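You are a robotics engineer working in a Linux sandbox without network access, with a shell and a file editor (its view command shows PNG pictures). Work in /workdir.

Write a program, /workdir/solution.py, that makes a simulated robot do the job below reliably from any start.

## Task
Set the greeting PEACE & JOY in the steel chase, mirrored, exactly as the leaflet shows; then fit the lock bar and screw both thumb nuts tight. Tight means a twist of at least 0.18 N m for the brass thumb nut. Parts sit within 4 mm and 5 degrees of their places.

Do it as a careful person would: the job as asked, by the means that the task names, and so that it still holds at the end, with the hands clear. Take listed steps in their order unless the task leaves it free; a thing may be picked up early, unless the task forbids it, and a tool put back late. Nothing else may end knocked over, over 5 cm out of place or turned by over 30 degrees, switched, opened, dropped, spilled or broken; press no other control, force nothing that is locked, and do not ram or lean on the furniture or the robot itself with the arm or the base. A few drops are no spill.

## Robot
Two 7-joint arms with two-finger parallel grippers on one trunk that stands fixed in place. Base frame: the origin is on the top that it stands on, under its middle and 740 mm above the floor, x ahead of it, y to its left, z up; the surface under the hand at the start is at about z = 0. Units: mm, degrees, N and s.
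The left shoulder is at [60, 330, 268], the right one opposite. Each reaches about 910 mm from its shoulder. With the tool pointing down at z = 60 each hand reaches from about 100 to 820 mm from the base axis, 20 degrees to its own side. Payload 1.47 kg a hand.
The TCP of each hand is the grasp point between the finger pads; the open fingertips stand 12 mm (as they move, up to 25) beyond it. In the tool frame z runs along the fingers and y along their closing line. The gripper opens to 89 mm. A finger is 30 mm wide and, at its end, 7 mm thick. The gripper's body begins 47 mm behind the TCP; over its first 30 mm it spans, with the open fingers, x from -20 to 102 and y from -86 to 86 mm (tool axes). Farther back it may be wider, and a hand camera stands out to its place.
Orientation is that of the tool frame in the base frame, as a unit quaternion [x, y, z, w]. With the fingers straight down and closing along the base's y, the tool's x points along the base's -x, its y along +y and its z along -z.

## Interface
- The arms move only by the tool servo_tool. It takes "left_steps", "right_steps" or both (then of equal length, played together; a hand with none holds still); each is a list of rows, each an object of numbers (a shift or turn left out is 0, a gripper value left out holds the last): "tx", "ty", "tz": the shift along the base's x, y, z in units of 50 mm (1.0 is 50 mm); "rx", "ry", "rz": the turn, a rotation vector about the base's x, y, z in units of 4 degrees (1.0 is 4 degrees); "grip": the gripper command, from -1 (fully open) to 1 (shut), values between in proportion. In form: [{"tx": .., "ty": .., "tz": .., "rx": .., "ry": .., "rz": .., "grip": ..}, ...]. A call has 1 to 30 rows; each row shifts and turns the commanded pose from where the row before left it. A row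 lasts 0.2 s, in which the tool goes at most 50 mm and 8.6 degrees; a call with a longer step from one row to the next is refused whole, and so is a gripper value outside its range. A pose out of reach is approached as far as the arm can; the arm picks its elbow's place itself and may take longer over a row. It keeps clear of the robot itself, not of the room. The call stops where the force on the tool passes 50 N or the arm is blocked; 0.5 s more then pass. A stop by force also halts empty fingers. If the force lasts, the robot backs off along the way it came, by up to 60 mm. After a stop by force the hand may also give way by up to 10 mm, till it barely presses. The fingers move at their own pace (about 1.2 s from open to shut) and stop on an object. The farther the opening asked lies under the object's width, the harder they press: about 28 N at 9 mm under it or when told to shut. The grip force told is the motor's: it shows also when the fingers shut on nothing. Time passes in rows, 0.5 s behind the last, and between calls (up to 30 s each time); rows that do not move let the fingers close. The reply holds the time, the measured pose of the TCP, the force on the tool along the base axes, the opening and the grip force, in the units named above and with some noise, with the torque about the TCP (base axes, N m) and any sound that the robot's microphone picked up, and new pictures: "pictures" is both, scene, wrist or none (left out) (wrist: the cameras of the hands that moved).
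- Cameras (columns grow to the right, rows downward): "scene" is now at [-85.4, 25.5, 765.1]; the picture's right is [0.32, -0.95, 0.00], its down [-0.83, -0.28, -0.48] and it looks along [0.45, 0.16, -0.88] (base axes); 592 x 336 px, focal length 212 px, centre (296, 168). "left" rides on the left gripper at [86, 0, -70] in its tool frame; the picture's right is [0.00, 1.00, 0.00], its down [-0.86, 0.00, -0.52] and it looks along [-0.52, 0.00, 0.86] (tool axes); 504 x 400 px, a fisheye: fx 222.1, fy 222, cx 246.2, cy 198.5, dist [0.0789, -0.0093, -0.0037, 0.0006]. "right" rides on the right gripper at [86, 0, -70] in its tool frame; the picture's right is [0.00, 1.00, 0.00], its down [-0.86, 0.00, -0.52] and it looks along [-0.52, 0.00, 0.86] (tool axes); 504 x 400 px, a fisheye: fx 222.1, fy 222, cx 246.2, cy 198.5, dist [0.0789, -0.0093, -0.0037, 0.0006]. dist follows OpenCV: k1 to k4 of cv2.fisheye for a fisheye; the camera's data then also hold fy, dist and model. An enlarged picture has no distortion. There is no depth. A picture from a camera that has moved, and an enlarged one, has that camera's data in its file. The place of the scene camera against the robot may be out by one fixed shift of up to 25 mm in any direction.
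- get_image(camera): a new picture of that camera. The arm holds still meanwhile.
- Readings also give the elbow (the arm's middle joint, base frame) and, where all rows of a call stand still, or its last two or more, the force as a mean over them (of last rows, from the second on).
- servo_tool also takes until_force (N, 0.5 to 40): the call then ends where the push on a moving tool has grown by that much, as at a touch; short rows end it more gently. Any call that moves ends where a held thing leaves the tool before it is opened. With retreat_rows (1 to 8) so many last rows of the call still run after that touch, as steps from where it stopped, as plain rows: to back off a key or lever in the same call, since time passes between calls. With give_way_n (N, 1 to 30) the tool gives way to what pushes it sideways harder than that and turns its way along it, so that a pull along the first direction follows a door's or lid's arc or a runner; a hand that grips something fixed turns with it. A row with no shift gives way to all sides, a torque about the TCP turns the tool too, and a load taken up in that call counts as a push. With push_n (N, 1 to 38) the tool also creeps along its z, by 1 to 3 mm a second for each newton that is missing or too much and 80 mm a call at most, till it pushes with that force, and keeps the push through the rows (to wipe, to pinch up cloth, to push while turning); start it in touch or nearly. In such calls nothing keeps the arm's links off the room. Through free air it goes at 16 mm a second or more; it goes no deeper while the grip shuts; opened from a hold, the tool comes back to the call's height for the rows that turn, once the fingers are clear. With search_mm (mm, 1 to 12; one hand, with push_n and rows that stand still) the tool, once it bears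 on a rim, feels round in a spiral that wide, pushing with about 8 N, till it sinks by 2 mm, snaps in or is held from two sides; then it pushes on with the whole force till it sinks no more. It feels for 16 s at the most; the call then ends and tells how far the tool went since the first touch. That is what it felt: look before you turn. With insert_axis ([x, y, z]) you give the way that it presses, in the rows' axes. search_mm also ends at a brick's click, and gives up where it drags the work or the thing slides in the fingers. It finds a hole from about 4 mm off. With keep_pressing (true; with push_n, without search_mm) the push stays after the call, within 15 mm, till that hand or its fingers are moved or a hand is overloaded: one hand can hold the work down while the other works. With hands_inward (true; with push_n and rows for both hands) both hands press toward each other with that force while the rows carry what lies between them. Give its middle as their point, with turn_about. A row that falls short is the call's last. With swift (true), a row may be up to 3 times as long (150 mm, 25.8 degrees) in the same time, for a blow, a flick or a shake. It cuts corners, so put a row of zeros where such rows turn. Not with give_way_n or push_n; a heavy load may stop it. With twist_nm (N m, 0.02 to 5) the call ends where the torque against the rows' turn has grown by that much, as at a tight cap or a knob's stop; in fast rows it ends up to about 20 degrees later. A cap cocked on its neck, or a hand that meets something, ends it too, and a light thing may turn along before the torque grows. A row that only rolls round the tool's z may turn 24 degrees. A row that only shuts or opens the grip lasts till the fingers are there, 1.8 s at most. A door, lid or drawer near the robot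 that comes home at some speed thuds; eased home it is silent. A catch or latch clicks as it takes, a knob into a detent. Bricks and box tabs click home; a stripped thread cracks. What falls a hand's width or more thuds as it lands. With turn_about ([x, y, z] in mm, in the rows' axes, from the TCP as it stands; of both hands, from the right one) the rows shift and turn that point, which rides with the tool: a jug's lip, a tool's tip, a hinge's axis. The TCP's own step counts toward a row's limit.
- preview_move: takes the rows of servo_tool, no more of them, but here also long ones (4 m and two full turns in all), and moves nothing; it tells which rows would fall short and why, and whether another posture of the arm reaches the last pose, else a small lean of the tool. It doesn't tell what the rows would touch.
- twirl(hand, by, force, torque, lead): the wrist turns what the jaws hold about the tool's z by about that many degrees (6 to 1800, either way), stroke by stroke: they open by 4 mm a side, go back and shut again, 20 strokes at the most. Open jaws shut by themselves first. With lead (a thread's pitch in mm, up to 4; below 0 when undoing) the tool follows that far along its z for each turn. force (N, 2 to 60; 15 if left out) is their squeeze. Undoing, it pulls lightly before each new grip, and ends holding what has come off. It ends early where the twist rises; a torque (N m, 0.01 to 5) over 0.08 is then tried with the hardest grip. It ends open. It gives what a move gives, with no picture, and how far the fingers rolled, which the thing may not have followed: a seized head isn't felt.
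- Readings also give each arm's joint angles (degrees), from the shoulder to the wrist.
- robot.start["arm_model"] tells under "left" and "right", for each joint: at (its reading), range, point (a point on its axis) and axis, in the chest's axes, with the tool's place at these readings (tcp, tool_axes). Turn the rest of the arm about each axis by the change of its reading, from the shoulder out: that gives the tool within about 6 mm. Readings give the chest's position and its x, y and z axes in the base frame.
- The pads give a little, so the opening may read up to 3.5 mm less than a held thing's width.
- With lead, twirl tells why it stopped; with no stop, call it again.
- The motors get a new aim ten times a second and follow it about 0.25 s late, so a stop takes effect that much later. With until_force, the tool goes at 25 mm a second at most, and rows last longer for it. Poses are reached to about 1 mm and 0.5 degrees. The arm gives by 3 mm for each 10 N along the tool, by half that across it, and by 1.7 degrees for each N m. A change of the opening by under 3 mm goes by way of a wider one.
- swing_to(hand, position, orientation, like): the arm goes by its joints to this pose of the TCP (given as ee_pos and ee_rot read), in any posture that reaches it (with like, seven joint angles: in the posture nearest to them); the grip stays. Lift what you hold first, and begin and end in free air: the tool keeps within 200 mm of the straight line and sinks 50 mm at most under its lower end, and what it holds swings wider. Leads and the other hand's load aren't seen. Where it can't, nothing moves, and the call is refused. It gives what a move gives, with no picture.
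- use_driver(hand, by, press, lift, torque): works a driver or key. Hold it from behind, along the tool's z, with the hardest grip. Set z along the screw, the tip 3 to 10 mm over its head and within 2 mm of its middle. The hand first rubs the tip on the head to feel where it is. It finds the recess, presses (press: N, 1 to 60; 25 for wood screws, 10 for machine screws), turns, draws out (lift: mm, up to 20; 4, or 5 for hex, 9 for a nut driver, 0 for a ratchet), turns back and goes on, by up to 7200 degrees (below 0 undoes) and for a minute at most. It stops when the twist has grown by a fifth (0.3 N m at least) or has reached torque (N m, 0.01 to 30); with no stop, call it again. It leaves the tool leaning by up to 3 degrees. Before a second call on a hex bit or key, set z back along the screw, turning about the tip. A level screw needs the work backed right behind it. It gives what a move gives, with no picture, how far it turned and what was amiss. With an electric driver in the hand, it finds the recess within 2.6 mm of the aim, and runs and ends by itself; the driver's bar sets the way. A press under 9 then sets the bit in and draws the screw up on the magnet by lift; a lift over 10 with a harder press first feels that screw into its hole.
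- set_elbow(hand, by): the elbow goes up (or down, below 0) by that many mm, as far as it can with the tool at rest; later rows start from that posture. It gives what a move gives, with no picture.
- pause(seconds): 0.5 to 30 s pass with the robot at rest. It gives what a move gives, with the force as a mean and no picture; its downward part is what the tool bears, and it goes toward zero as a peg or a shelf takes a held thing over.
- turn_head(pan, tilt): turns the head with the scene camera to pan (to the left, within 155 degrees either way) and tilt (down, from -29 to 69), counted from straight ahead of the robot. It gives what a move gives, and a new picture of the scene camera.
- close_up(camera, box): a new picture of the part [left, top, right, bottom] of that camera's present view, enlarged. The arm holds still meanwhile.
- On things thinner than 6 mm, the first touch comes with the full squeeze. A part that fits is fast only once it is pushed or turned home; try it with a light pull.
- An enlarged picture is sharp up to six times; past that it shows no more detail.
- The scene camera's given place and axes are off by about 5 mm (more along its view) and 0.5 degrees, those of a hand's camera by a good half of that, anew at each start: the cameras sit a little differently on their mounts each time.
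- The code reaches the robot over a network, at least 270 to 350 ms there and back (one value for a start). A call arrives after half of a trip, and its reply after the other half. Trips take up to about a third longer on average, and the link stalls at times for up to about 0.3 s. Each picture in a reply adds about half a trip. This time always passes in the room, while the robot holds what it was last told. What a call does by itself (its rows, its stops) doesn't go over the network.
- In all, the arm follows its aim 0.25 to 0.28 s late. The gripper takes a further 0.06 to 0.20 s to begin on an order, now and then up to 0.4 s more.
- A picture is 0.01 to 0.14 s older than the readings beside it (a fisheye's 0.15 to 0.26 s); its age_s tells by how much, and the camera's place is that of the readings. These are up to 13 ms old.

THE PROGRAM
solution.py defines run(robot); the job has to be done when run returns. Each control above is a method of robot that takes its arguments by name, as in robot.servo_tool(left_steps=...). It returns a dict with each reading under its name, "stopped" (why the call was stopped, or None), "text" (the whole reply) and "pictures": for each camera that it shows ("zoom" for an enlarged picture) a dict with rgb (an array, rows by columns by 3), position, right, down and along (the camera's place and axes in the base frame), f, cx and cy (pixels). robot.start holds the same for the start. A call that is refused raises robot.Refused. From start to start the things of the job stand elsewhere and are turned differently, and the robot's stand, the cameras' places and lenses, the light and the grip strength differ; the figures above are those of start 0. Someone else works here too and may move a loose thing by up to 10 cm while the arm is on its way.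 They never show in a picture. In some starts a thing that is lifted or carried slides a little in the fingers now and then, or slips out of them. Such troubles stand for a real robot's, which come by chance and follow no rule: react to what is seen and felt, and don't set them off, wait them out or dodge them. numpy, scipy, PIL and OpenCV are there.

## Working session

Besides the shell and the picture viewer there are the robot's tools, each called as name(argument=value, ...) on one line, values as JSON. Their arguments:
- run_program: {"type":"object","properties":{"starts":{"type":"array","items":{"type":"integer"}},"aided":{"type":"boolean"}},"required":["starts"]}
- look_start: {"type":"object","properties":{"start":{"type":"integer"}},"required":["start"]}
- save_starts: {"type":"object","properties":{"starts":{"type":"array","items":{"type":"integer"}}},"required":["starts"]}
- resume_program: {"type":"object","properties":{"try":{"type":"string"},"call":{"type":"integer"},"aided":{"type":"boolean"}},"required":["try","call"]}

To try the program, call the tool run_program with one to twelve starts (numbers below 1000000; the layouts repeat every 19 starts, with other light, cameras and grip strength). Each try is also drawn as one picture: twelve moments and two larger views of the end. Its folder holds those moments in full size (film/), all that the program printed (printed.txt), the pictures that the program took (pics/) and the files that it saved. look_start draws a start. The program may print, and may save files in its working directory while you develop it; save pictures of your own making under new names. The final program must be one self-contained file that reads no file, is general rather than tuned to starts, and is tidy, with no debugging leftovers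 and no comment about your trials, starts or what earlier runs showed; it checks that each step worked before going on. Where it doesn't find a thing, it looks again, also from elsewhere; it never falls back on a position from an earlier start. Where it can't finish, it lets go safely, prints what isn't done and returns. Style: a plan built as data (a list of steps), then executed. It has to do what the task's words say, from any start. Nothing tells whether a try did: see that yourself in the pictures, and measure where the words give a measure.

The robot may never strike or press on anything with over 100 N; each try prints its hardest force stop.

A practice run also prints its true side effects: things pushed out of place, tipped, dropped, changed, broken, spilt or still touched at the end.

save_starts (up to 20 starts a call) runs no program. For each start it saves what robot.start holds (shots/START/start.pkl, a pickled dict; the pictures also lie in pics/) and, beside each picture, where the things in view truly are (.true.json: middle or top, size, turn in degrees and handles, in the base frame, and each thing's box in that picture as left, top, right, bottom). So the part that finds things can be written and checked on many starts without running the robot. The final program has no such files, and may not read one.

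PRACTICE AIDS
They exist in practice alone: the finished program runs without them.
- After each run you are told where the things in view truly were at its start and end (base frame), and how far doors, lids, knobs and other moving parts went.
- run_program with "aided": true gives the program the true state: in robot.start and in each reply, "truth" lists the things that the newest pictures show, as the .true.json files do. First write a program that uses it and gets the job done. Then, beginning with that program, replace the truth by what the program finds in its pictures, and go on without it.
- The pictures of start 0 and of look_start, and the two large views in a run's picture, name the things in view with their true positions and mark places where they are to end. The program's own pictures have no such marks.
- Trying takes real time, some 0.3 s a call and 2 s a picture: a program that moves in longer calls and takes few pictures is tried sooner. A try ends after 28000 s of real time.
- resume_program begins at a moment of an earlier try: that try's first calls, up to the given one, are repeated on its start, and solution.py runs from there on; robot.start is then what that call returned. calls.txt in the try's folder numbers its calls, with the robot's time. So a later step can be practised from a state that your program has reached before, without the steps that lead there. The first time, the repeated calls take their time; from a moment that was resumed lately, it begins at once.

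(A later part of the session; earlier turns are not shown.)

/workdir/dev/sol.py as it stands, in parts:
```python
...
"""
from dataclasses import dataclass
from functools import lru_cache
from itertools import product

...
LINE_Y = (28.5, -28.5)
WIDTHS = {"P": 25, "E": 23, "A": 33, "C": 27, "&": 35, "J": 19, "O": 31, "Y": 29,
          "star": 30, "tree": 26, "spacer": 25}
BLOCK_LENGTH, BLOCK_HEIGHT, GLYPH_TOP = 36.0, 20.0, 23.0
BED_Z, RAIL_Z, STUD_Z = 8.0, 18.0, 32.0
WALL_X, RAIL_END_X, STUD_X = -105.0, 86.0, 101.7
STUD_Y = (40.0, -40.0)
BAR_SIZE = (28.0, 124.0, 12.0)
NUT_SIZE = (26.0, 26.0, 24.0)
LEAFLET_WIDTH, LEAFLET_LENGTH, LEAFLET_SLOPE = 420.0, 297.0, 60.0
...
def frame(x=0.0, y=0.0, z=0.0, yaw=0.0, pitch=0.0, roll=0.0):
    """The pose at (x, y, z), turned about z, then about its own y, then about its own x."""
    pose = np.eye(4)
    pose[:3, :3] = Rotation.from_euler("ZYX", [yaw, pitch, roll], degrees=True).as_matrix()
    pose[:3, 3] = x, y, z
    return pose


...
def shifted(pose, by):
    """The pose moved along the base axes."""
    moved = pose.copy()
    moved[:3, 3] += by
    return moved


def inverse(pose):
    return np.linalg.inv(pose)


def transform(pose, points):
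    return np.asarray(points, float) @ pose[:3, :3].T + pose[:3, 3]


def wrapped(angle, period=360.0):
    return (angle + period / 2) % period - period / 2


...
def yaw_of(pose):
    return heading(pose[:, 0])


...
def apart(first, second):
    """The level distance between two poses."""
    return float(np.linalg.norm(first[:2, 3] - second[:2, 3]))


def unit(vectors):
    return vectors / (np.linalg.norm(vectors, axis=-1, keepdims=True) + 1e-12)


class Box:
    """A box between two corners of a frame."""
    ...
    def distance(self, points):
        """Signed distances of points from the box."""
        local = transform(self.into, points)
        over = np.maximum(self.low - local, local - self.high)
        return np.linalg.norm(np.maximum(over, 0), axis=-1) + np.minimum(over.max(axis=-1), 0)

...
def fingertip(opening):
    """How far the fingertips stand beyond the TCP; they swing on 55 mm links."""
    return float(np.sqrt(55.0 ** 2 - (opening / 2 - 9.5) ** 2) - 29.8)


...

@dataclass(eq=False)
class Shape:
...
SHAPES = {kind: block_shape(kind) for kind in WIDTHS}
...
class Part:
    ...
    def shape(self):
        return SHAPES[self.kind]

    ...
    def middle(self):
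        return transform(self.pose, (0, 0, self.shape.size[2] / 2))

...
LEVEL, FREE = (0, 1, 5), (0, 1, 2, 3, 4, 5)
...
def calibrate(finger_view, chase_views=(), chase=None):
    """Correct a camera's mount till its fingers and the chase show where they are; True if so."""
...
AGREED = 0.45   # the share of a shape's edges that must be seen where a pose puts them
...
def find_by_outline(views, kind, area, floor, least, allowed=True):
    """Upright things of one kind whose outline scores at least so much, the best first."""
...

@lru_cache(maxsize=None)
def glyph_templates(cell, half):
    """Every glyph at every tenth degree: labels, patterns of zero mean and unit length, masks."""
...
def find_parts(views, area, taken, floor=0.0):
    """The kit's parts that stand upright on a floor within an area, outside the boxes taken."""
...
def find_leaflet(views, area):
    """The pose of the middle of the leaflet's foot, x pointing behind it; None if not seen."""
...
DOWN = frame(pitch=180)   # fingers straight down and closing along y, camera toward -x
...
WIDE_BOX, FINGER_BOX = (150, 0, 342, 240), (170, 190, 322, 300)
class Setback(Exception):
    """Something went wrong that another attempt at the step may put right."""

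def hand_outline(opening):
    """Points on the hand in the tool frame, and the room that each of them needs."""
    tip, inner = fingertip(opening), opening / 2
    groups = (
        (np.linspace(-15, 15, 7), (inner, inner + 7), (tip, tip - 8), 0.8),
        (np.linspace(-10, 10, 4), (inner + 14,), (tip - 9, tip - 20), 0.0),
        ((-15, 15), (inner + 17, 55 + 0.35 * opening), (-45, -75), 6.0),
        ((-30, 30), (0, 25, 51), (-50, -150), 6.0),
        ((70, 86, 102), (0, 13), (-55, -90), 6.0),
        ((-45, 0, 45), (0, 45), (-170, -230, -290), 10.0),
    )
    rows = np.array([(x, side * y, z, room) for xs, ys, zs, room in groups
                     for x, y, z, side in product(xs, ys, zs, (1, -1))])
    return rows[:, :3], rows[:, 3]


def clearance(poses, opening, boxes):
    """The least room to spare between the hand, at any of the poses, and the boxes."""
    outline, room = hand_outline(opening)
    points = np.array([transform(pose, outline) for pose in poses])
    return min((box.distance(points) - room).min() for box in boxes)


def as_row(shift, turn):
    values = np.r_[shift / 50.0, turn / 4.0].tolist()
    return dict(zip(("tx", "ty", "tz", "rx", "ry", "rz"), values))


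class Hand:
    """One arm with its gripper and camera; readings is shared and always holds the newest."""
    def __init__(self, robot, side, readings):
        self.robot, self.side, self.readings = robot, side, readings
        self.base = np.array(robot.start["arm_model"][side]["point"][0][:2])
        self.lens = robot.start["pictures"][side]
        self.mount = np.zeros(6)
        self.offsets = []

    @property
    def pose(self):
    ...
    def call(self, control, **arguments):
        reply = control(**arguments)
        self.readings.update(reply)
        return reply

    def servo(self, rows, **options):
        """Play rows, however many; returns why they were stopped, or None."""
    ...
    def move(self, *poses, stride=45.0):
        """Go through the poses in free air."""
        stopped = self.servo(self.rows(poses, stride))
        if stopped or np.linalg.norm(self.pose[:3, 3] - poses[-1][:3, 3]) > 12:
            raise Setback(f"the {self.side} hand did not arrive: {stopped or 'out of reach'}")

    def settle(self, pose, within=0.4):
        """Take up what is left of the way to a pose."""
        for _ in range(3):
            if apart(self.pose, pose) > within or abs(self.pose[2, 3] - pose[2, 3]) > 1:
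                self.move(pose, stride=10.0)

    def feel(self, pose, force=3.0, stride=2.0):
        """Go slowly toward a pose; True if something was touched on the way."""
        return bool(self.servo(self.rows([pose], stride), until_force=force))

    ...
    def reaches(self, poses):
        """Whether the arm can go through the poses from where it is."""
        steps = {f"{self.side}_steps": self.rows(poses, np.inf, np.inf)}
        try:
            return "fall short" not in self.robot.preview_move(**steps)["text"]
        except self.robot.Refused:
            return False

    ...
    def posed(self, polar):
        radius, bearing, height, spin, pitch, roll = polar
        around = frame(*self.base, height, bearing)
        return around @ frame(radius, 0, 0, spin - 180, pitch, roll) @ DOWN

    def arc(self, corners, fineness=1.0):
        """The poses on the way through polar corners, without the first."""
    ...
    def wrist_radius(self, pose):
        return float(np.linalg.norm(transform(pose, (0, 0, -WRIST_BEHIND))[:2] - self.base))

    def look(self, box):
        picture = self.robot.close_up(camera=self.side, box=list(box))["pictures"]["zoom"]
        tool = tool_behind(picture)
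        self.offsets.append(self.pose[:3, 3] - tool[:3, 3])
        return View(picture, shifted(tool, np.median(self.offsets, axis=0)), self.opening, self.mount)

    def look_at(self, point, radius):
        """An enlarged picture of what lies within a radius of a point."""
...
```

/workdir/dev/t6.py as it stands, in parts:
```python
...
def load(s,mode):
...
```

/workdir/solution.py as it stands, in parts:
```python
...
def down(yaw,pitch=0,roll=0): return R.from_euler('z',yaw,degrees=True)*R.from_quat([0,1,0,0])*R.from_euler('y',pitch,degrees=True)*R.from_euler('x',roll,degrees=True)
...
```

```bash
cd /workdir/dev && python3 - <<'EOF'
p='src/50_hand.py'; s=open(p).read()
a=s.index('def clearance'); b=s.index('def as_row')
s=s[:a]+'''def clearance(poses, opening, boxes, load=None):
    """The least room to spare between the boxes and the hand with its load, at any of the poses."""
    outline, room = hand_outline(round(opening))
    if load:
        outline, room = np.vstack([outline, load.corners()]), np.r_[room, [3.0] * 8]
    points = np.array([transform(pose, outline) for pose in poses])
    return min((box.distance(points) - room).min() for box in boxes)


'''+s[b:]
s=s.replace("def hand_outline","@lru_cache(maxsize=None)\ndef hand_outline")
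s=s.replace("        self.offsets = []\n","        self.offsets = []\n        self.load = None   # the part held, posed in the tool frame\n")
open(p,'w').write(s)
p='src/30_shapes.py'; s=open(p).read()
s+='''
    def corners(self):
        x, y, z = self.shape.size
        return transform(self.pose, list(product((-x / 2, x / 2), (-y / 2, y / 2), (0, z))))
'''
open(p,'w').write(s)
EOF
cat > src/60_bench.py <<'EOF'


# ---------------------------------------------------------------------------------------------
# The bench: what lies where, and how the hands get about on it
# ---------------------------------------------------------------------------------------------

TABLE = ((20, -200), (620, 720))
CARRY, HOVER = 40.0, 90.0
LOOKING_OPENING = 49.0

# Places from which the hands look over the table, as x, y, yaw and pitch; one list for each round.
STATION_Z = 230.0
STATIONS = (
    {"right": ((410, 160, 0, -8), (410, -20, 0, -8), (300, 20, -90, 0), (190, -10, -179, 0),
               (170, 150, -179, -8)),
     "left": ((410, 350, -5, -8), (410, 500, 0, -8), (330, 330, -90, 0), (300, 490, -90, 15),
              (280, 320, -180, 0), (180, 520, -180, -8))},
    {"right": ((380, 90, -90, 0), (380, -60, -120, 0), (220, -50, -90, 0), (200, 90, 100, 0),
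               (330, 170, 130, 0)),
     "left": ((420, 280, -40, -8), (420, 450, -30, -8), (380, 520, 90, -8), (210, 510, 90, -8),
              (290, 420, -150, -8))},
)
RESTS = {"left": frame(300, 495, 230, -145) @ DOWN, "right": frame(330, -140, 250, -145) @ DOWN}


class Bench:
    def __init__(self, robot):
        self.robot = robot
        readings = dict(robot.start)
        self.hands = [Hand(robot, side, readings) for side in ("right", "left")]
        self.chase = self.leaflet = None
        self.loose = []           # parts not yet fitted
        self.lines = [[], []]     # blocks in the chase
        self.lock = []            # the bar and the nuts, once fitted
        self.span = (-50.0, 510.0)

    def furniture(self):
        """Boxes for the leaflet on its easel and for the unknown ground on both sides of the kit."""
        boxes = [Box(frame(), (-500, self.span[1] + 115, -10), (1000, 2000, 1000)),
                 Box(frame(), (-500, -2000, -10), (1000, self.span[0] - 80, 140))]
        if self.leaflet is not None:
            half = LEAFLET_WIDTH / 2 + 8
            sheet = self.leaflet @ frame(pitch=-LEAFLET_SLOPE)
            boxes.append(Box(sheet, (-100, -half, -130), (LEAFLET_LENGTH, half, 3)))
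        return boxes

    def fitted(self):
        return [*self.lines[0], *self.lines[1], *self.lock]

    def obstacles(self, but=None):
        parts = [self.chase, *self.fitted(), *self.loose]
        return self.furniture() + [box for part in parts if part and part is not but
                                   for box in part.boxes()]

    # Getting about

    def routes(self, hand, start, end):
        """Polar corners of clear ways between two poses, the plainest first."""
        boxes = self.obstacles()
        room = min(clearance([start, end], hand.opening, boxes, hand.load) - 0.5, 2.0)
        tightest = min(hand.wrist_radius(start), hand.wrist_radius(end), 215) - 3
        first, last = hand.polar(start), hand.polar(end)
        for rise, radius, turn in product((0, 40, 130), (None, 380, 290, 230), range(3)):
            out, back = first.copy(), last.copy()
            if radius:
                out[0] = back[0] = radius
            if rise:
                out[2] = back[2] = max(first[2], last[2]) + rise - 39
            turned = ([], [np.r_[out[:3], last[3:]]], [np.r_[back[:3], first[3:]]])[turn]
            corners = [first, out, *turned, back, last]
            poses = [start, *hand.arc(corners)]
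            if (min(map(hand.wrist_radius, poses)) > tightest
                    and clearance(poses, hand.opening, boxes, hand.load) > room):
                yield corners

    def travel(self, hand, end):
        for corners in islice(self.routes(hand, hand.pose, end), 10):
            if hand.reaches([*hand.arc(corners, 0.3), end]):
                hand.move(*hand.arc(corners), end)
                return
        raise Setback(f"the {hand.side} hand has no clear way to where it is needed")

    def make_way(self, hand):
        """Send the other hand to its rest."""
        for other in self.hands:
            if other is not hand and apart(other.pose, RESTS[other.side]) > 15:
                self.travel(other, RESTS[other.side])

    # Finding things

    def tour(self, stations):
        """Pictures of the table from each station, and of each hand's fingers."""
        table, fingers = {}, {}
        for hand in self.hands:
            self.make_way(hand)
            hand.grip(LOOKING_OPENING)
            table[hand] = []
            for x, y, yaw, pitch in stations[hand.side]:
                self.travel(hand, frame(x, y, STATION_Z, yaw, pitch) @ DOWN)
                table[hand].append(hand.look(WIDE_BOX))
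                if self.chase is None and hand not in fingers:
                    hand.mount[:] = 0
                    view = hand.look(FINGER_BOX)
                    if calibrate(view):
                        fingers[hand] = view
        return table, fingers

    def survey(self):
        """Look the whole table over, from other places too if anything is missing."""
        for stations in STATIONS:
            table, fingers = self.tour(stations)
            views = sum(table.values(), [])
            self.chase = next(find_by_outline(views, "chase", TABLE, 0, 0.6), self.chase)
            if self.chase is None:
                continue
            for hand, view in fingers.items():
                calibrate(view, table[hand], self.chase.pose)
            self.chase.pose, _ = fit(views, self.chase.shape, self.chase.pose)
            self.leaflet = find_leaflet(views, ((380, -250), (640, 700)))
            self.loose = []
            self.note(views, TABLE)
            if not self.missing():
                return
        raise Setback(f"not found: {', '.join(self.missing()) if self.chase else 'the chase'}")

    def missing(self):
        kit = Counter([*LINES[0], *LINES[1], "bar", "nut", "nut"])
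        return list((kit - Counter(part.kind for part in self.loose + self.fitted())).elements())

    def note(self, views, area):
        """Enter the loose parts that the views show in place of those known to lie there."""
        found = find_parts(views, area, [*self.furniture()[2:], *self.chase.boxes()])
        self.loose = found + [part for part in self.loose
                              if all(apart(part.pose, other.pose) > 18 for other in found)]
        across = [*self.span, *(part.middle[1] for part in found)]
        self.span = min(across), max(across)

    def look_round(self, hand, point):
        """Rise and see what lies round a point."""
        polar = hand.polar(frame(*point[:2], STATION_Z) @ DOWN)
        polar[0], polar[3] = np.clip(polar[0], 230, 620), hand.polar(hand.pose)[3]
        self.travel(hand, hand.posed(polar))
        self.note([hand.look(WIDE_BOX)], (point[:2] - 170, point[:2] + 170))

    def sees(self, view, part, freedoms=LEVEL):
        """Whether a part is about where it is known to be; if so its pose is corrected."""
        pose, agreement = fit([view], part.shape, part.pose, freedoms, hiders=self.obstacles(part))
        if agreement > AGREED:
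            part.pose = pose
        return agreement > AGREED
EOF
cat > src/70_handling.py <<'EOF'


# ---------------------------------------------------------------------------------------------
# Handling: choosing a hand and a grip, picking up and putting down
# ---------------------------------------------------------------------------------------------

@dataclass
class Grip:
    pose: np.ndarray   # of the tool in the part's frame
    width: float

    @property
    def opening(self):
        return self.width + 9


def fitting_grips(kind):
    """Grips from straight above with which a part can be put into the chase.

    The fingers stay above the rails and behind the face with which a block meets its neighbour.
    """
    if kind == "bar":
        width, back, tips, yaws = BAR_SIZE[0], 0.0, 2.0, (90, 270)
    elif kind == "nut":
        width, back, tips, yaws = NUT_SIZE[0], 0.0, 14.5, range(0, 360, 30)
    else:
        width, back, tips, yaws = BLOCK_LENGTH, 18 - WIDTHS[kind] / 2, 11.0, (0, 180)
    return [Grip(frame(back, 0, tips + fingertip(width), yaw) @ DOWN, width) for yaw in yaws]


def fetching_grips(part):
    """Grips across either pair of sides and at any lean, good for moving a part on the table."""
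    grips = []
    for pitch, yaw, back in product((0, 15, -15, 25, -25, 40, -30, 55), range(0, 360, 90), (0, 9, -9)):
        width = part.shape.size[0 if yaw % 180 else 1]
        if width < 60:
            tips = frame(yaw=yaw) @ frame(back, 0, 4 + 15 * abs(np.sin(np.radians(pitch))), 0, pitch)
            grips.append(Grip(tips @ DOWN @ frame(z=-fingertip(width)), width))
    return grips


def backed(pose, by):
    return pose @ frame(z=-by)


def strain(bench, hand, pose):
    """How near a pose is to the limits of an arm's reach; above 1 it is out of reach."""
    radius = hand.wrist_radius(pose)
    others = [np.linalg.norm(pose[:2, 3] - other.base) for other in bench.hands if other is not hand]
    return max(205 / radius, radius / 690, 160 / min(others), abs(hand.polar(pose)[3]) / 168)


def workable(bench, hand, part, grip, poses):
    """Whether a hand should be able to hold a part at each of the poses, with room to come down."""
    tools = [pose @ grip.pose for pose in poses]
    if max(strain(bench, hand, tool) for tool in tools) > 1:
        return False
    approach = [backed(tools[0], by) for by in (0, 15, 45, HOVER)]
    return clearance(approach, grip.opening, bench.obstacles(part)) > -0.1


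def choose(bench, part, grips, ways):
    """A hand, a grip and the first way (the poses a part is put through) that they can do."""
    for hand in sorted(bench.hands, key=lambda hand: abs(np.linalg.norm(part.middle[:2] - hand.base) - 400)):
        usable = [grip for grip in grips if workable(bench, hand, part, grip, [part.pose])]
        options = ((way, grip) for way in ways for grip in list(usable)
                   if workable(bench, hand, part, grip, way))
        for way, grip in islice(options, 40):
            bench.make_way(hand)
            grasp, tools = part.pose @ grip.pose, [pose @ grip.pose for pose in way]
            lifted, above = shifted(grasp, (0, 0, CARRY)), shifted(tools[0], (0, 0, CARRY))
            there = next(bench.routes(hand, hand.pose, backed(grasp, HOVER)), None)
            onward = next(bench.routes(hand, lifted, above), None)
            picking = there and [*hand.arc(there, 0.2), grasp, lifted]
            if not (picking and hand.reaches(picking)):
                usable.remove(grip)
            elif onward and hand.reaches([*picking, *hand.arc(onward, 0.2), *tools]):
                return hand, grip, way
    return None


def pick(bench, hand, part, grip):
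    bench.travel(hand, backed(part.pose @ grip.pose, HOVER))
    hand.grip(grip.opening)
    if not bench.sees(hand.look_at(part.middle, 45 + max(part.shape.size) / 2), part):
        bench.loose.remove(part)
        bench.look_round(hand, part.middle)
        raise Setback(f"the {part.kind} is not where it was")
    grasp = part.pose @ grip.pose
    hand.move(backed(grasp, 24), stride=25)
    hand.settle(backed(grasp, 22), within=0.8)
    if hand.feel(grasp, stride=4):
        raise Setback(f"the fingers met something at the {part.kind}")
    hand.grip(0)
    if abs(hand.opening - grip.width + 1) > 3:
        raise Setback(f"the {part.kind} is not between the fingers")
    bench.loose.remove(part)
    hand.load = Part(part.kind, inverse(hand.pose) @ part.pose)
    hand.move(shifted(hand.pose, (0, 0, CARRY)), stride=15)


def release(hand):
    """Let go of the load and draw back; returns the part as it was left."""
    part, hand.load = Part(hand.load.kind, hand.pose @ hand.load.pose), None
    hand.grip(hand.opening + 9)
    hand.move(backed(hand.pose, 15), backed(hand.pose, 65), stride=25)
    return part


def measure_load(hand, view):
    pose, agreement = fit([view], hand.load.shape, view.tool @ hand.load.pose, FREE)
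    if agreement < AGREED:
        raise Setback(f"the {hand.load.kind} has shifted in the fingers")
    hand.load.pose = inverse(view.tool) @ pose


def free_spots(bench, part):
    """Points of the table with room round them, the handiest first."""
    points = np.array(list(product(np.arange(140, 460, 15.0), np.arange(*bench.span, 15.0), [5.0])))
    room = np.min([box.distance(points) for box in bench.obstacles(part)], axis=0)
    room -= np.hypot(*part.shape.size[:2]) / 2
    cost = np.linalg.norm(points - part.middle, axis=1) - 15 * np.minimum(room, 25)
    spots = []
    for point in points[np.argsort(cost)][room[np.argsort(cost)] > 8]:
        if all(np.linalg.norm(point - spot) > 35 for spot in spots):
            spots.append(point)
    return spots


def move_aside(bench, part, suits):
    """Move a part to a free place that suits."""
    poses = [frame(x, y, 0, yaw_of(part.pose) + turn) for x, y, _ in free_spots(bench, part)
             for turn in (0, 60, -60, 120, -120, 180)]
    ways = [[pose] for pose in islice(filter(suits, poses), 40)]
    choice = choose(bench, part, fetching_grips(part), ways)
    if not choice:
        raise Setback(f"neither hand can get at the {part.kind}")
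    hand, grip, (pose,) = choice
    pick(bench, hand, part, grip)
    bench.travel(hand, shifted(pose, (0, 0, CARRY)) @ grip.pose)
    measure_load(hand, hand.look_at(hand.pose[:3, 3], 55))
    hand.move(shifted(pose, (0, 0, 6)) @ inverse(hand.load.pose), stride=15)
    hand.feel(shifted(pose, (0, 0, -1)) @ inverse(hand.load.pose), stride=1)
    bench.loose.append(release(hand))


def bring(bench, kind, way_in_chase):
    """Take up a part and hold it over the chase; returns the hand and the way it can go on."""
    grips = fitting_grips(kind)
    ways = [[bench.chase.pose @ pose for pose in way] for way in way_in_chase]

    def suits(pose):
        return any(strain(bench, hand, pose @ grip.pose) < 0.9
                   and workable(bench, hand, part, grip, [pose])
                   and any(workable(bench, hand, part, grip, way) for way in ways[::-1])
                   for hand in bench.hands for grip in grips)

    for _ in range(3):
        if all(part.kind != kind for part in bench.loose):
            bench.survey()
        part = min((part for part in bench.loose if part.kind == kind),
                   key=lambda part: apart(part.pose, ways[0][-1]))
        if part.shape.period == 180:
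            turn = yaw_of(ways[0][0]) - yaw_of(part.pose) + (90 if kind == "bar" else 0)
            part.pose = part.pose @ frame(yaw=turn - wrapped(turn, 180))
        choice = choose(bench, part, grips, ways)
        if choice:
            break
        move_aside(bench, part, suits)
    else:
        raise Setback(f"neither hand can bring the {kind} to its place")
    hand, grip, way = choice
    way = [inverse(bench.chase.pose) @ pose for pose in way]
    pick(bench, hand, part, grip)
    above = bench.chase.pose @ shifted(way[0], (0, 0, max(CARRY - way[0][2, 3], 8)))
    bench.travel(hand, above @ grip.pose)
    view = hand.look_at(above[:3, 3], 85)
    measure_load(hand, view)
    view.fingers += Part(kind, view.tool @ hand.load.pose).boxes()
    if not bench.sees(view, bench.chase):
        raise Setback("the chase is not where it was")
    return hand, [bench.chase.pose @ pose @ inverse(hand.load.pose) for pose in way]
EOF
cat > src/80_job.py <<'EOF'


# ---------------------------------------------------------------------------------------------
# The job
# ---------------------------------------------------------------------------------------------

def home_x(line, index):
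    """Where the middle of a block belongs along the chase."""
    widths = [WIDTHS[kind] for kind in LINES[line]]
    return WALL_X + sum(widths[:index]) + widths[index] / 2


def in_chase(bench, part):
    return inverse(bench.chase.pose) @ part.pose


def set_block(bench, line, index):
    """Lower a block into its channel behind the others and slide them all toward the wall."""
    kinds, blocks = LINES[line], bench.lines[line]
    half, home = WIDTHS[kinds[index]] / 2, home_x(line, index)
    end = in_chase(bench, blocks[-1])[0, 3] + WIDTHS[blocks[-1].kind] / 2 if blocks else WALL_X
    room_for_next = sum(WIDTHS[kind] for kind in kinds[index + 1:index + 2])
    stops = np.arange(home, max(RAIL_END_X - room_for_next - half, home) + 1, 12.0)
    ways = [[frame(x, LINE_Y[line], BED_Z + 0.5) for x in (max(stop, end + half) + 4, stop)]
            for stop in stops]
    hand, (entry, stop) = bring(bench, kinds[index], ways)
    above = shifted(entry, (0, 0, RAIL_Z - BED_Z + 2))
    hand.move(above, stride=10)
    hand.settle(above, within=0.3)
    hand.feel(entry, stride=1.5)
    if hand.pose[2, 3] > entry[2, 3] + 2:
        hand.servo([{}] * 3, push_n=6, search_mm=3)
    if hand.pose[2, 3] > entry[2, 3] + 2:
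        raise Setback("the block did not go into its channel")
    slide = stop[:3, 3] - entry[:3, 3]
    hand.feel(shifted(hand.pose, slide + 0.7 * unit(slide)), force=6, stride=2)
    block = release(hand)
    blocks.append(block)
    if not bench.sees(hand.look_at(block.middle, 70), block):
        raise Setback("the block does not sit in its channel")


def fit_bar(bench):
    hand, (seat,) = bring(bench, "bar", [[frame(STUD_X, 0, 28)]])
    above = shifted(seat, (0, 0, 6))
    hand.move(above, stride=10)
    hand.settle(above, within=0.4)
    hand.feel(shifted(seat, (0, 0, -3)), stride=1)
    bar = release(hand)
    bar.pose = bench.chase.pose @ frame(STUD_X, 0, BED_Z)
    bench.lock.append(bar)
    bench.sees(hand.look_at(bar.middle, 80), bar, FREE)


def screw_nut(bench, stud_y):
    hand, (seat,) = bring(bench, "nut", [[frame(STUD_X, stud_y, STUD_Z, yaw)] for yaw in range(0, 360, 90)])
    above = shifted(seat, (0, 0, 3))
    hand.move(above, stride=10)
    hand.settle(above, within=0.3)
    hand.feel(shifted(seat, (0, 0, -8)), stride=1)
    hand.servo([{}] * 3, push_n=6, search_mm=3)
    for _ in range(4):
        reply = hand.call(bench.robot.twirl, hand=hand.side, by=1800, torque=0.3, lead=1.0)
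        if reply["stopped"]:
            break
    nut = release(hand)
    nut.pose = bench.chase.pose @ frame(STUD_X, stud_y, 20)
    bench.lock.append(nut)
    bench.sees(hand.look_at(nut.middle, 50), nut, (0, 1, 2))


@dataclass(frozen=True)
class Step:
    title: str
    action: object
    arguments: tuple = ()


def build_plan():
    plan = [Step("find the chase and the parts", Bench.survey)]
    plan += [Step(f"set {kind} as block {index + 1} of line {line + 1}", set_block, (line, index))
             for line, kinds in enumerate(LINES) for index, kind in enumerate(kinds)]
    plan.append(Step("fit the lock bar", fit_bar))
    plan += [Step(f"screw thumb nut {number} tight", screw_nut, (y,))
             for number, y in enumerate(STUD_Y, 1)]
    return plan


def carry_out(bench, step):
    for _ in range(4):
        try:
            step.action(bench, *step.arguments)
            return True
        except (Setback, bench.robot.Refused) as setback:
            print(f"{step.title}: {setback}")
            if any(hand.load for hand in bench.hands):
                return False
            for hand in bench.hands:
                if hand.pose[2, 3] < 90:
                    hand.grip(LOOKING_OPENING)
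                    hand.move(backed(hand.pose, 70))
    return False


def run(robot):
    bench, plan = Bench(robot), build_plan()
    for number, step in enumerate(plan):
        if not carry_out(bench, step):
            print("Not done:", "; ".join(step.title for step in plan[number:]))
            return
    print("Done.")
EOF
sed -i 's/^from itertools import product/from itertools import islice, product/; s/^from dataclasses/from collections import Counter\nfrom dataclasses/; /scipy.sparse/d' src/10_head.py
sed -i 's/^@dataclass$/@dataclass(eq=False)/' src/70_handling.py
cat > debug.py <<'EOF'


# ==== development logging ====
import pickle as _pk, builtins as _bi, time as _tm, traceback as _tb
np.set_printoptions(suppress=True, linewidth=200, precision=1)
_S = {'f': None, 'views': [], 'n': 0, 'bench': None}
def _log(*a):
    if _S['f']: _bi.print(*a, file=_S['f'], flush=True)
def _p(T, tool=False):
    e = Rotation.from_matrix((T @ DOWN if tool else T)[:3, :3]).as_euler('ZYX', degrees=True)
    return '(%.1f %.1f %.1f|%.1f %.1f %.1f)' % (*T[:3, 3], *e)
def print(*a):
    _bi.print('#%d' % _S['n'], *[str(x)[:130] for x in a]); _log('PRINT', *a)
class _Rob:
    def __init__(s, r): s.r = r; s.start = r.start; s.Refused = r.Refused
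    def __getattr__(s, name):
        def f(**k):
            try: rep = getattr(s.r, name)(**k)
            except s.Refused as e:
                _S['n'] += 1; _log('#%d' % _S['n'], name, 'REFUSED', e); raise
            _S['n'] += 1
            h = k.get('hand') or k.get('camera') or ('left' if 'left_steps' in k else 'right')
            extra = [l for l in rep['text'].split('\n') if not l.startswith(('left_', 'right_', 'time', 'chest', 'head pan'))]
            opts = {a: (len(b) if a.endswith('steps') else b) for a, b in k.items() if a not in ('box', 'hand', 'camera')}
            if name == 'close_up': return rep
            if name == 'preview_move':
                if 'fall short' in rep['text']: _log('#%d' % _S['n'], '  preview', opts, ' '.join(extra)[:260])
                return rep
            if h + '_ee_pos' in rep:
                T = frame(*rep[h + '_ee_pos']); T[:3, :3] = Rotation.from_quat(rep[h + '_ee_rot']).as_matrix()
                b = _S['bench']; hd = [x for x in b.hands if x.side == h][0]
                rel = 'load ' + _p(inverse(b.chase.pose) @ T @ hd.load.pose) if hd.load else ''
                who = [fr.name for fr in _tb.extract_stack()[:-1] if fr.name not in ('call', 'servo', 'w')][-2:]
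                _log('#%d' % _S['n'], 't%.0f' % rep['time'], h[0].upper(), '.'.join(who), list(opts.values()), _p(T, True), rel, 'w', rep[h + '_gripper_width'], 'F', rep[h + '_ft_force'],
                     'J3 %.0f' % rep[h + '_joint angles'][2], 'STOP ' + str(rep['stopped']) if rep['stopped'] else '', ' | '.join(e for e in extra if str(rep['stopped']) not in e))
            return rep
        return f
_look = Hand.look
def _look2(self, box):
    v = _look(self, box); v.n = _S['n']
    _S['views'].append(dict(n=v.n, side=self.side, tool=v.tool, opening=v.opening, f=v.focal, c=v.centre, mount=v.mount, load=self.load and (self.load.kind, self.load.pose.copy()),
        chase=_S['bench'].chase and _S['bench'].chase.pose, fitted=[(p.kind, p.pose) for p in _S['bench'].fitted()], loose=[(p.kind, p.pose) for p in _S['bench'].loose],
        jpg=cv2.imencode('.jpg', v.rgb.astype(np.uint8), [cv2.IMWRITE_JPEG_QUALITY, 97, cv2.IMWRITE_JPEG_SAMPLING_FACTOR, cv2.IMWRITE_JPEG_SAMPLING_FACTOR_444])[1]))
    return v
Hand.look = _look2
_fit = fit
def fit(views, shape, pose, *a, **k):
    r = _fit(views, shape, pose, *a, **k)
    who = _tb.extract_stack()[-2].name
    if _S['f'] and not who.startswith(('find_', '<')):
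        _log('   v%d' % views[0].n, who, [n for n, s in SHAPES.items() if s is shape], _p(r[0]), 'd', _p(inverse(pose) @ r[0]), 'a %.2f' % r[1],
             'in chase ' + _p(inverse(_S['bench'].chase.pose) @ r[0]) if _S['bench'].chase and r[0][2, 3] > 5 else '')
    return r
_carry_out = carry_out
def carry_out(bench, step):
    _S['bench'] = bench; _log('==', step.title, 'cpu %.0f' % _tm.process_time())
    return _carry_out(bench, step)
_run = run
def run(robot):
    _S['f'] = open('out.txt', 'w')
    try: _run(_Rob(robot))
    finally: _pk.dump(_S['views'], open('views.pkl', 'wb'))
EOF
cat > build.sh <<'EOF'
#!/bin/bash
# -n: only dev/sol.py ; -f: final (no logging) ; default: with logging
cd /workdir/dev; cat src/*.py > sol.py; python3 -c "import sol" || exit 1
case "$1" in -n) ;; -f) cp sol.py ../solution.py;; *) cat sol.py debug.py $1 > ../solution.py;; esac
EOF
./build.sh
```

```text
(no output)
```

run_program(starts=[1])

```text
start 1: the program ran to its end; ended at 523 s after 367 calls; force stops 0; side effects: none; picture: runs/007_start1/film.png
truly, at the start (base frame, mm): steel type chase middle [242.0, 274.0, 16.0], turned -69.0 degrees; red star type middle [202.0, 12.0, 12.0], turned -109.0 degrees; letter e type middle [159.0, 448.0, 12.0], turned -87.0 degrees; letter c type middle [442.0, 43.0, 12.0], turned -75.0 degrees; letter a type middle [343.0, 559.0, 12.0], turned -107.0 degrees; letter e type middle [404.0, 104.0, 12.0], turned -117.0 degrees; letter p type middle [290.0, 452.0, 12.0], turned -75.0 degrees; red star type middle [359.0, 452.0, 12.0], turned -93.0 degrees; grey spacer middle [423.0, 451.0, 10.0], turned -61.0 degrees; green tree type middle [362.0, 45.0, 12.0], turned -82.0 degrees; letter y type middle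 [266.0, 561.0, 12.0], turned -86.0 degrees; letter o type middle [162.0, 99.0, 12.0], turned -103.0 degrees; letter j type middle [174.0, 514.0, 12.0], turned -80.0 degrees; ampersand type middle [274.0, 66.0, 12.0], turned -84.0 degrees; grey spacer middle [343.0, 100.0, 10.0], turned -64.0 degrees; alloy lock bar middle [390.0, 344.0, 6.0], turned 11.0 degrees
truly, at the end (base frame, mm): steel type chase middle [242.0, 274.0, 16.0], turned -69.0 degrees; red star type middle [294.0, 219.0, 20.0], turned -69.0 degrees; letter e type middle [246.0, 344.0, 20.0], turned -69.0 degrees; letter c type middle [254.0, 321.0, 20.0], turned -69.0 degrees; letter a type middle [265.0, 293.0, 20.0], turned -69.0 degrees; letter e type middle [275.0, 267.0, 20.0], turned -69.0 degrees; letter p type middle [284.0, 245.0, 20.0], turned -69.0 degrees; red star type middle [236.0, 368.0, 20.0], turned -69.0 degrees; grey spacer middle [426.0, 115.0, 10.0], turned -61.0 degrees; green tree type middle [200.0, 304.0, 20.0], turned -69.0 degrees; letter y type middle [210.0, 278.0, 20.0], turned -69.0 degrees; letter o type middle [159.0, 99.0, 12.0], turned -101.0 degrees; letter j type middle [174.0, 514.0, 12.0], turned -80.0 degrees; ampersand type middle [274.0, 66.0, 12.0], turned -84.0 degrees; grey spacer middle [191.0, 328.0, 18.0], turned -69.0 degrees; alloy lock bar middle [390.0, 344.0, 6.0], turned 11.0 degrees
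#51 set star as block 1 of line 1: the star is not between the fingers
#62 set star as block 1 of line 1: the star is not where it was
#367 set O as block 4 of line 2: the right hand did not arrive: stopped in row 3 (right hand): the held thing left the tool; the comman
#367 Not done: set O as block 4 of line 2; set J as block 5 of line 2; set & as block 6 of line 2; set spacer as block 7 of line 2; fit the lock
```

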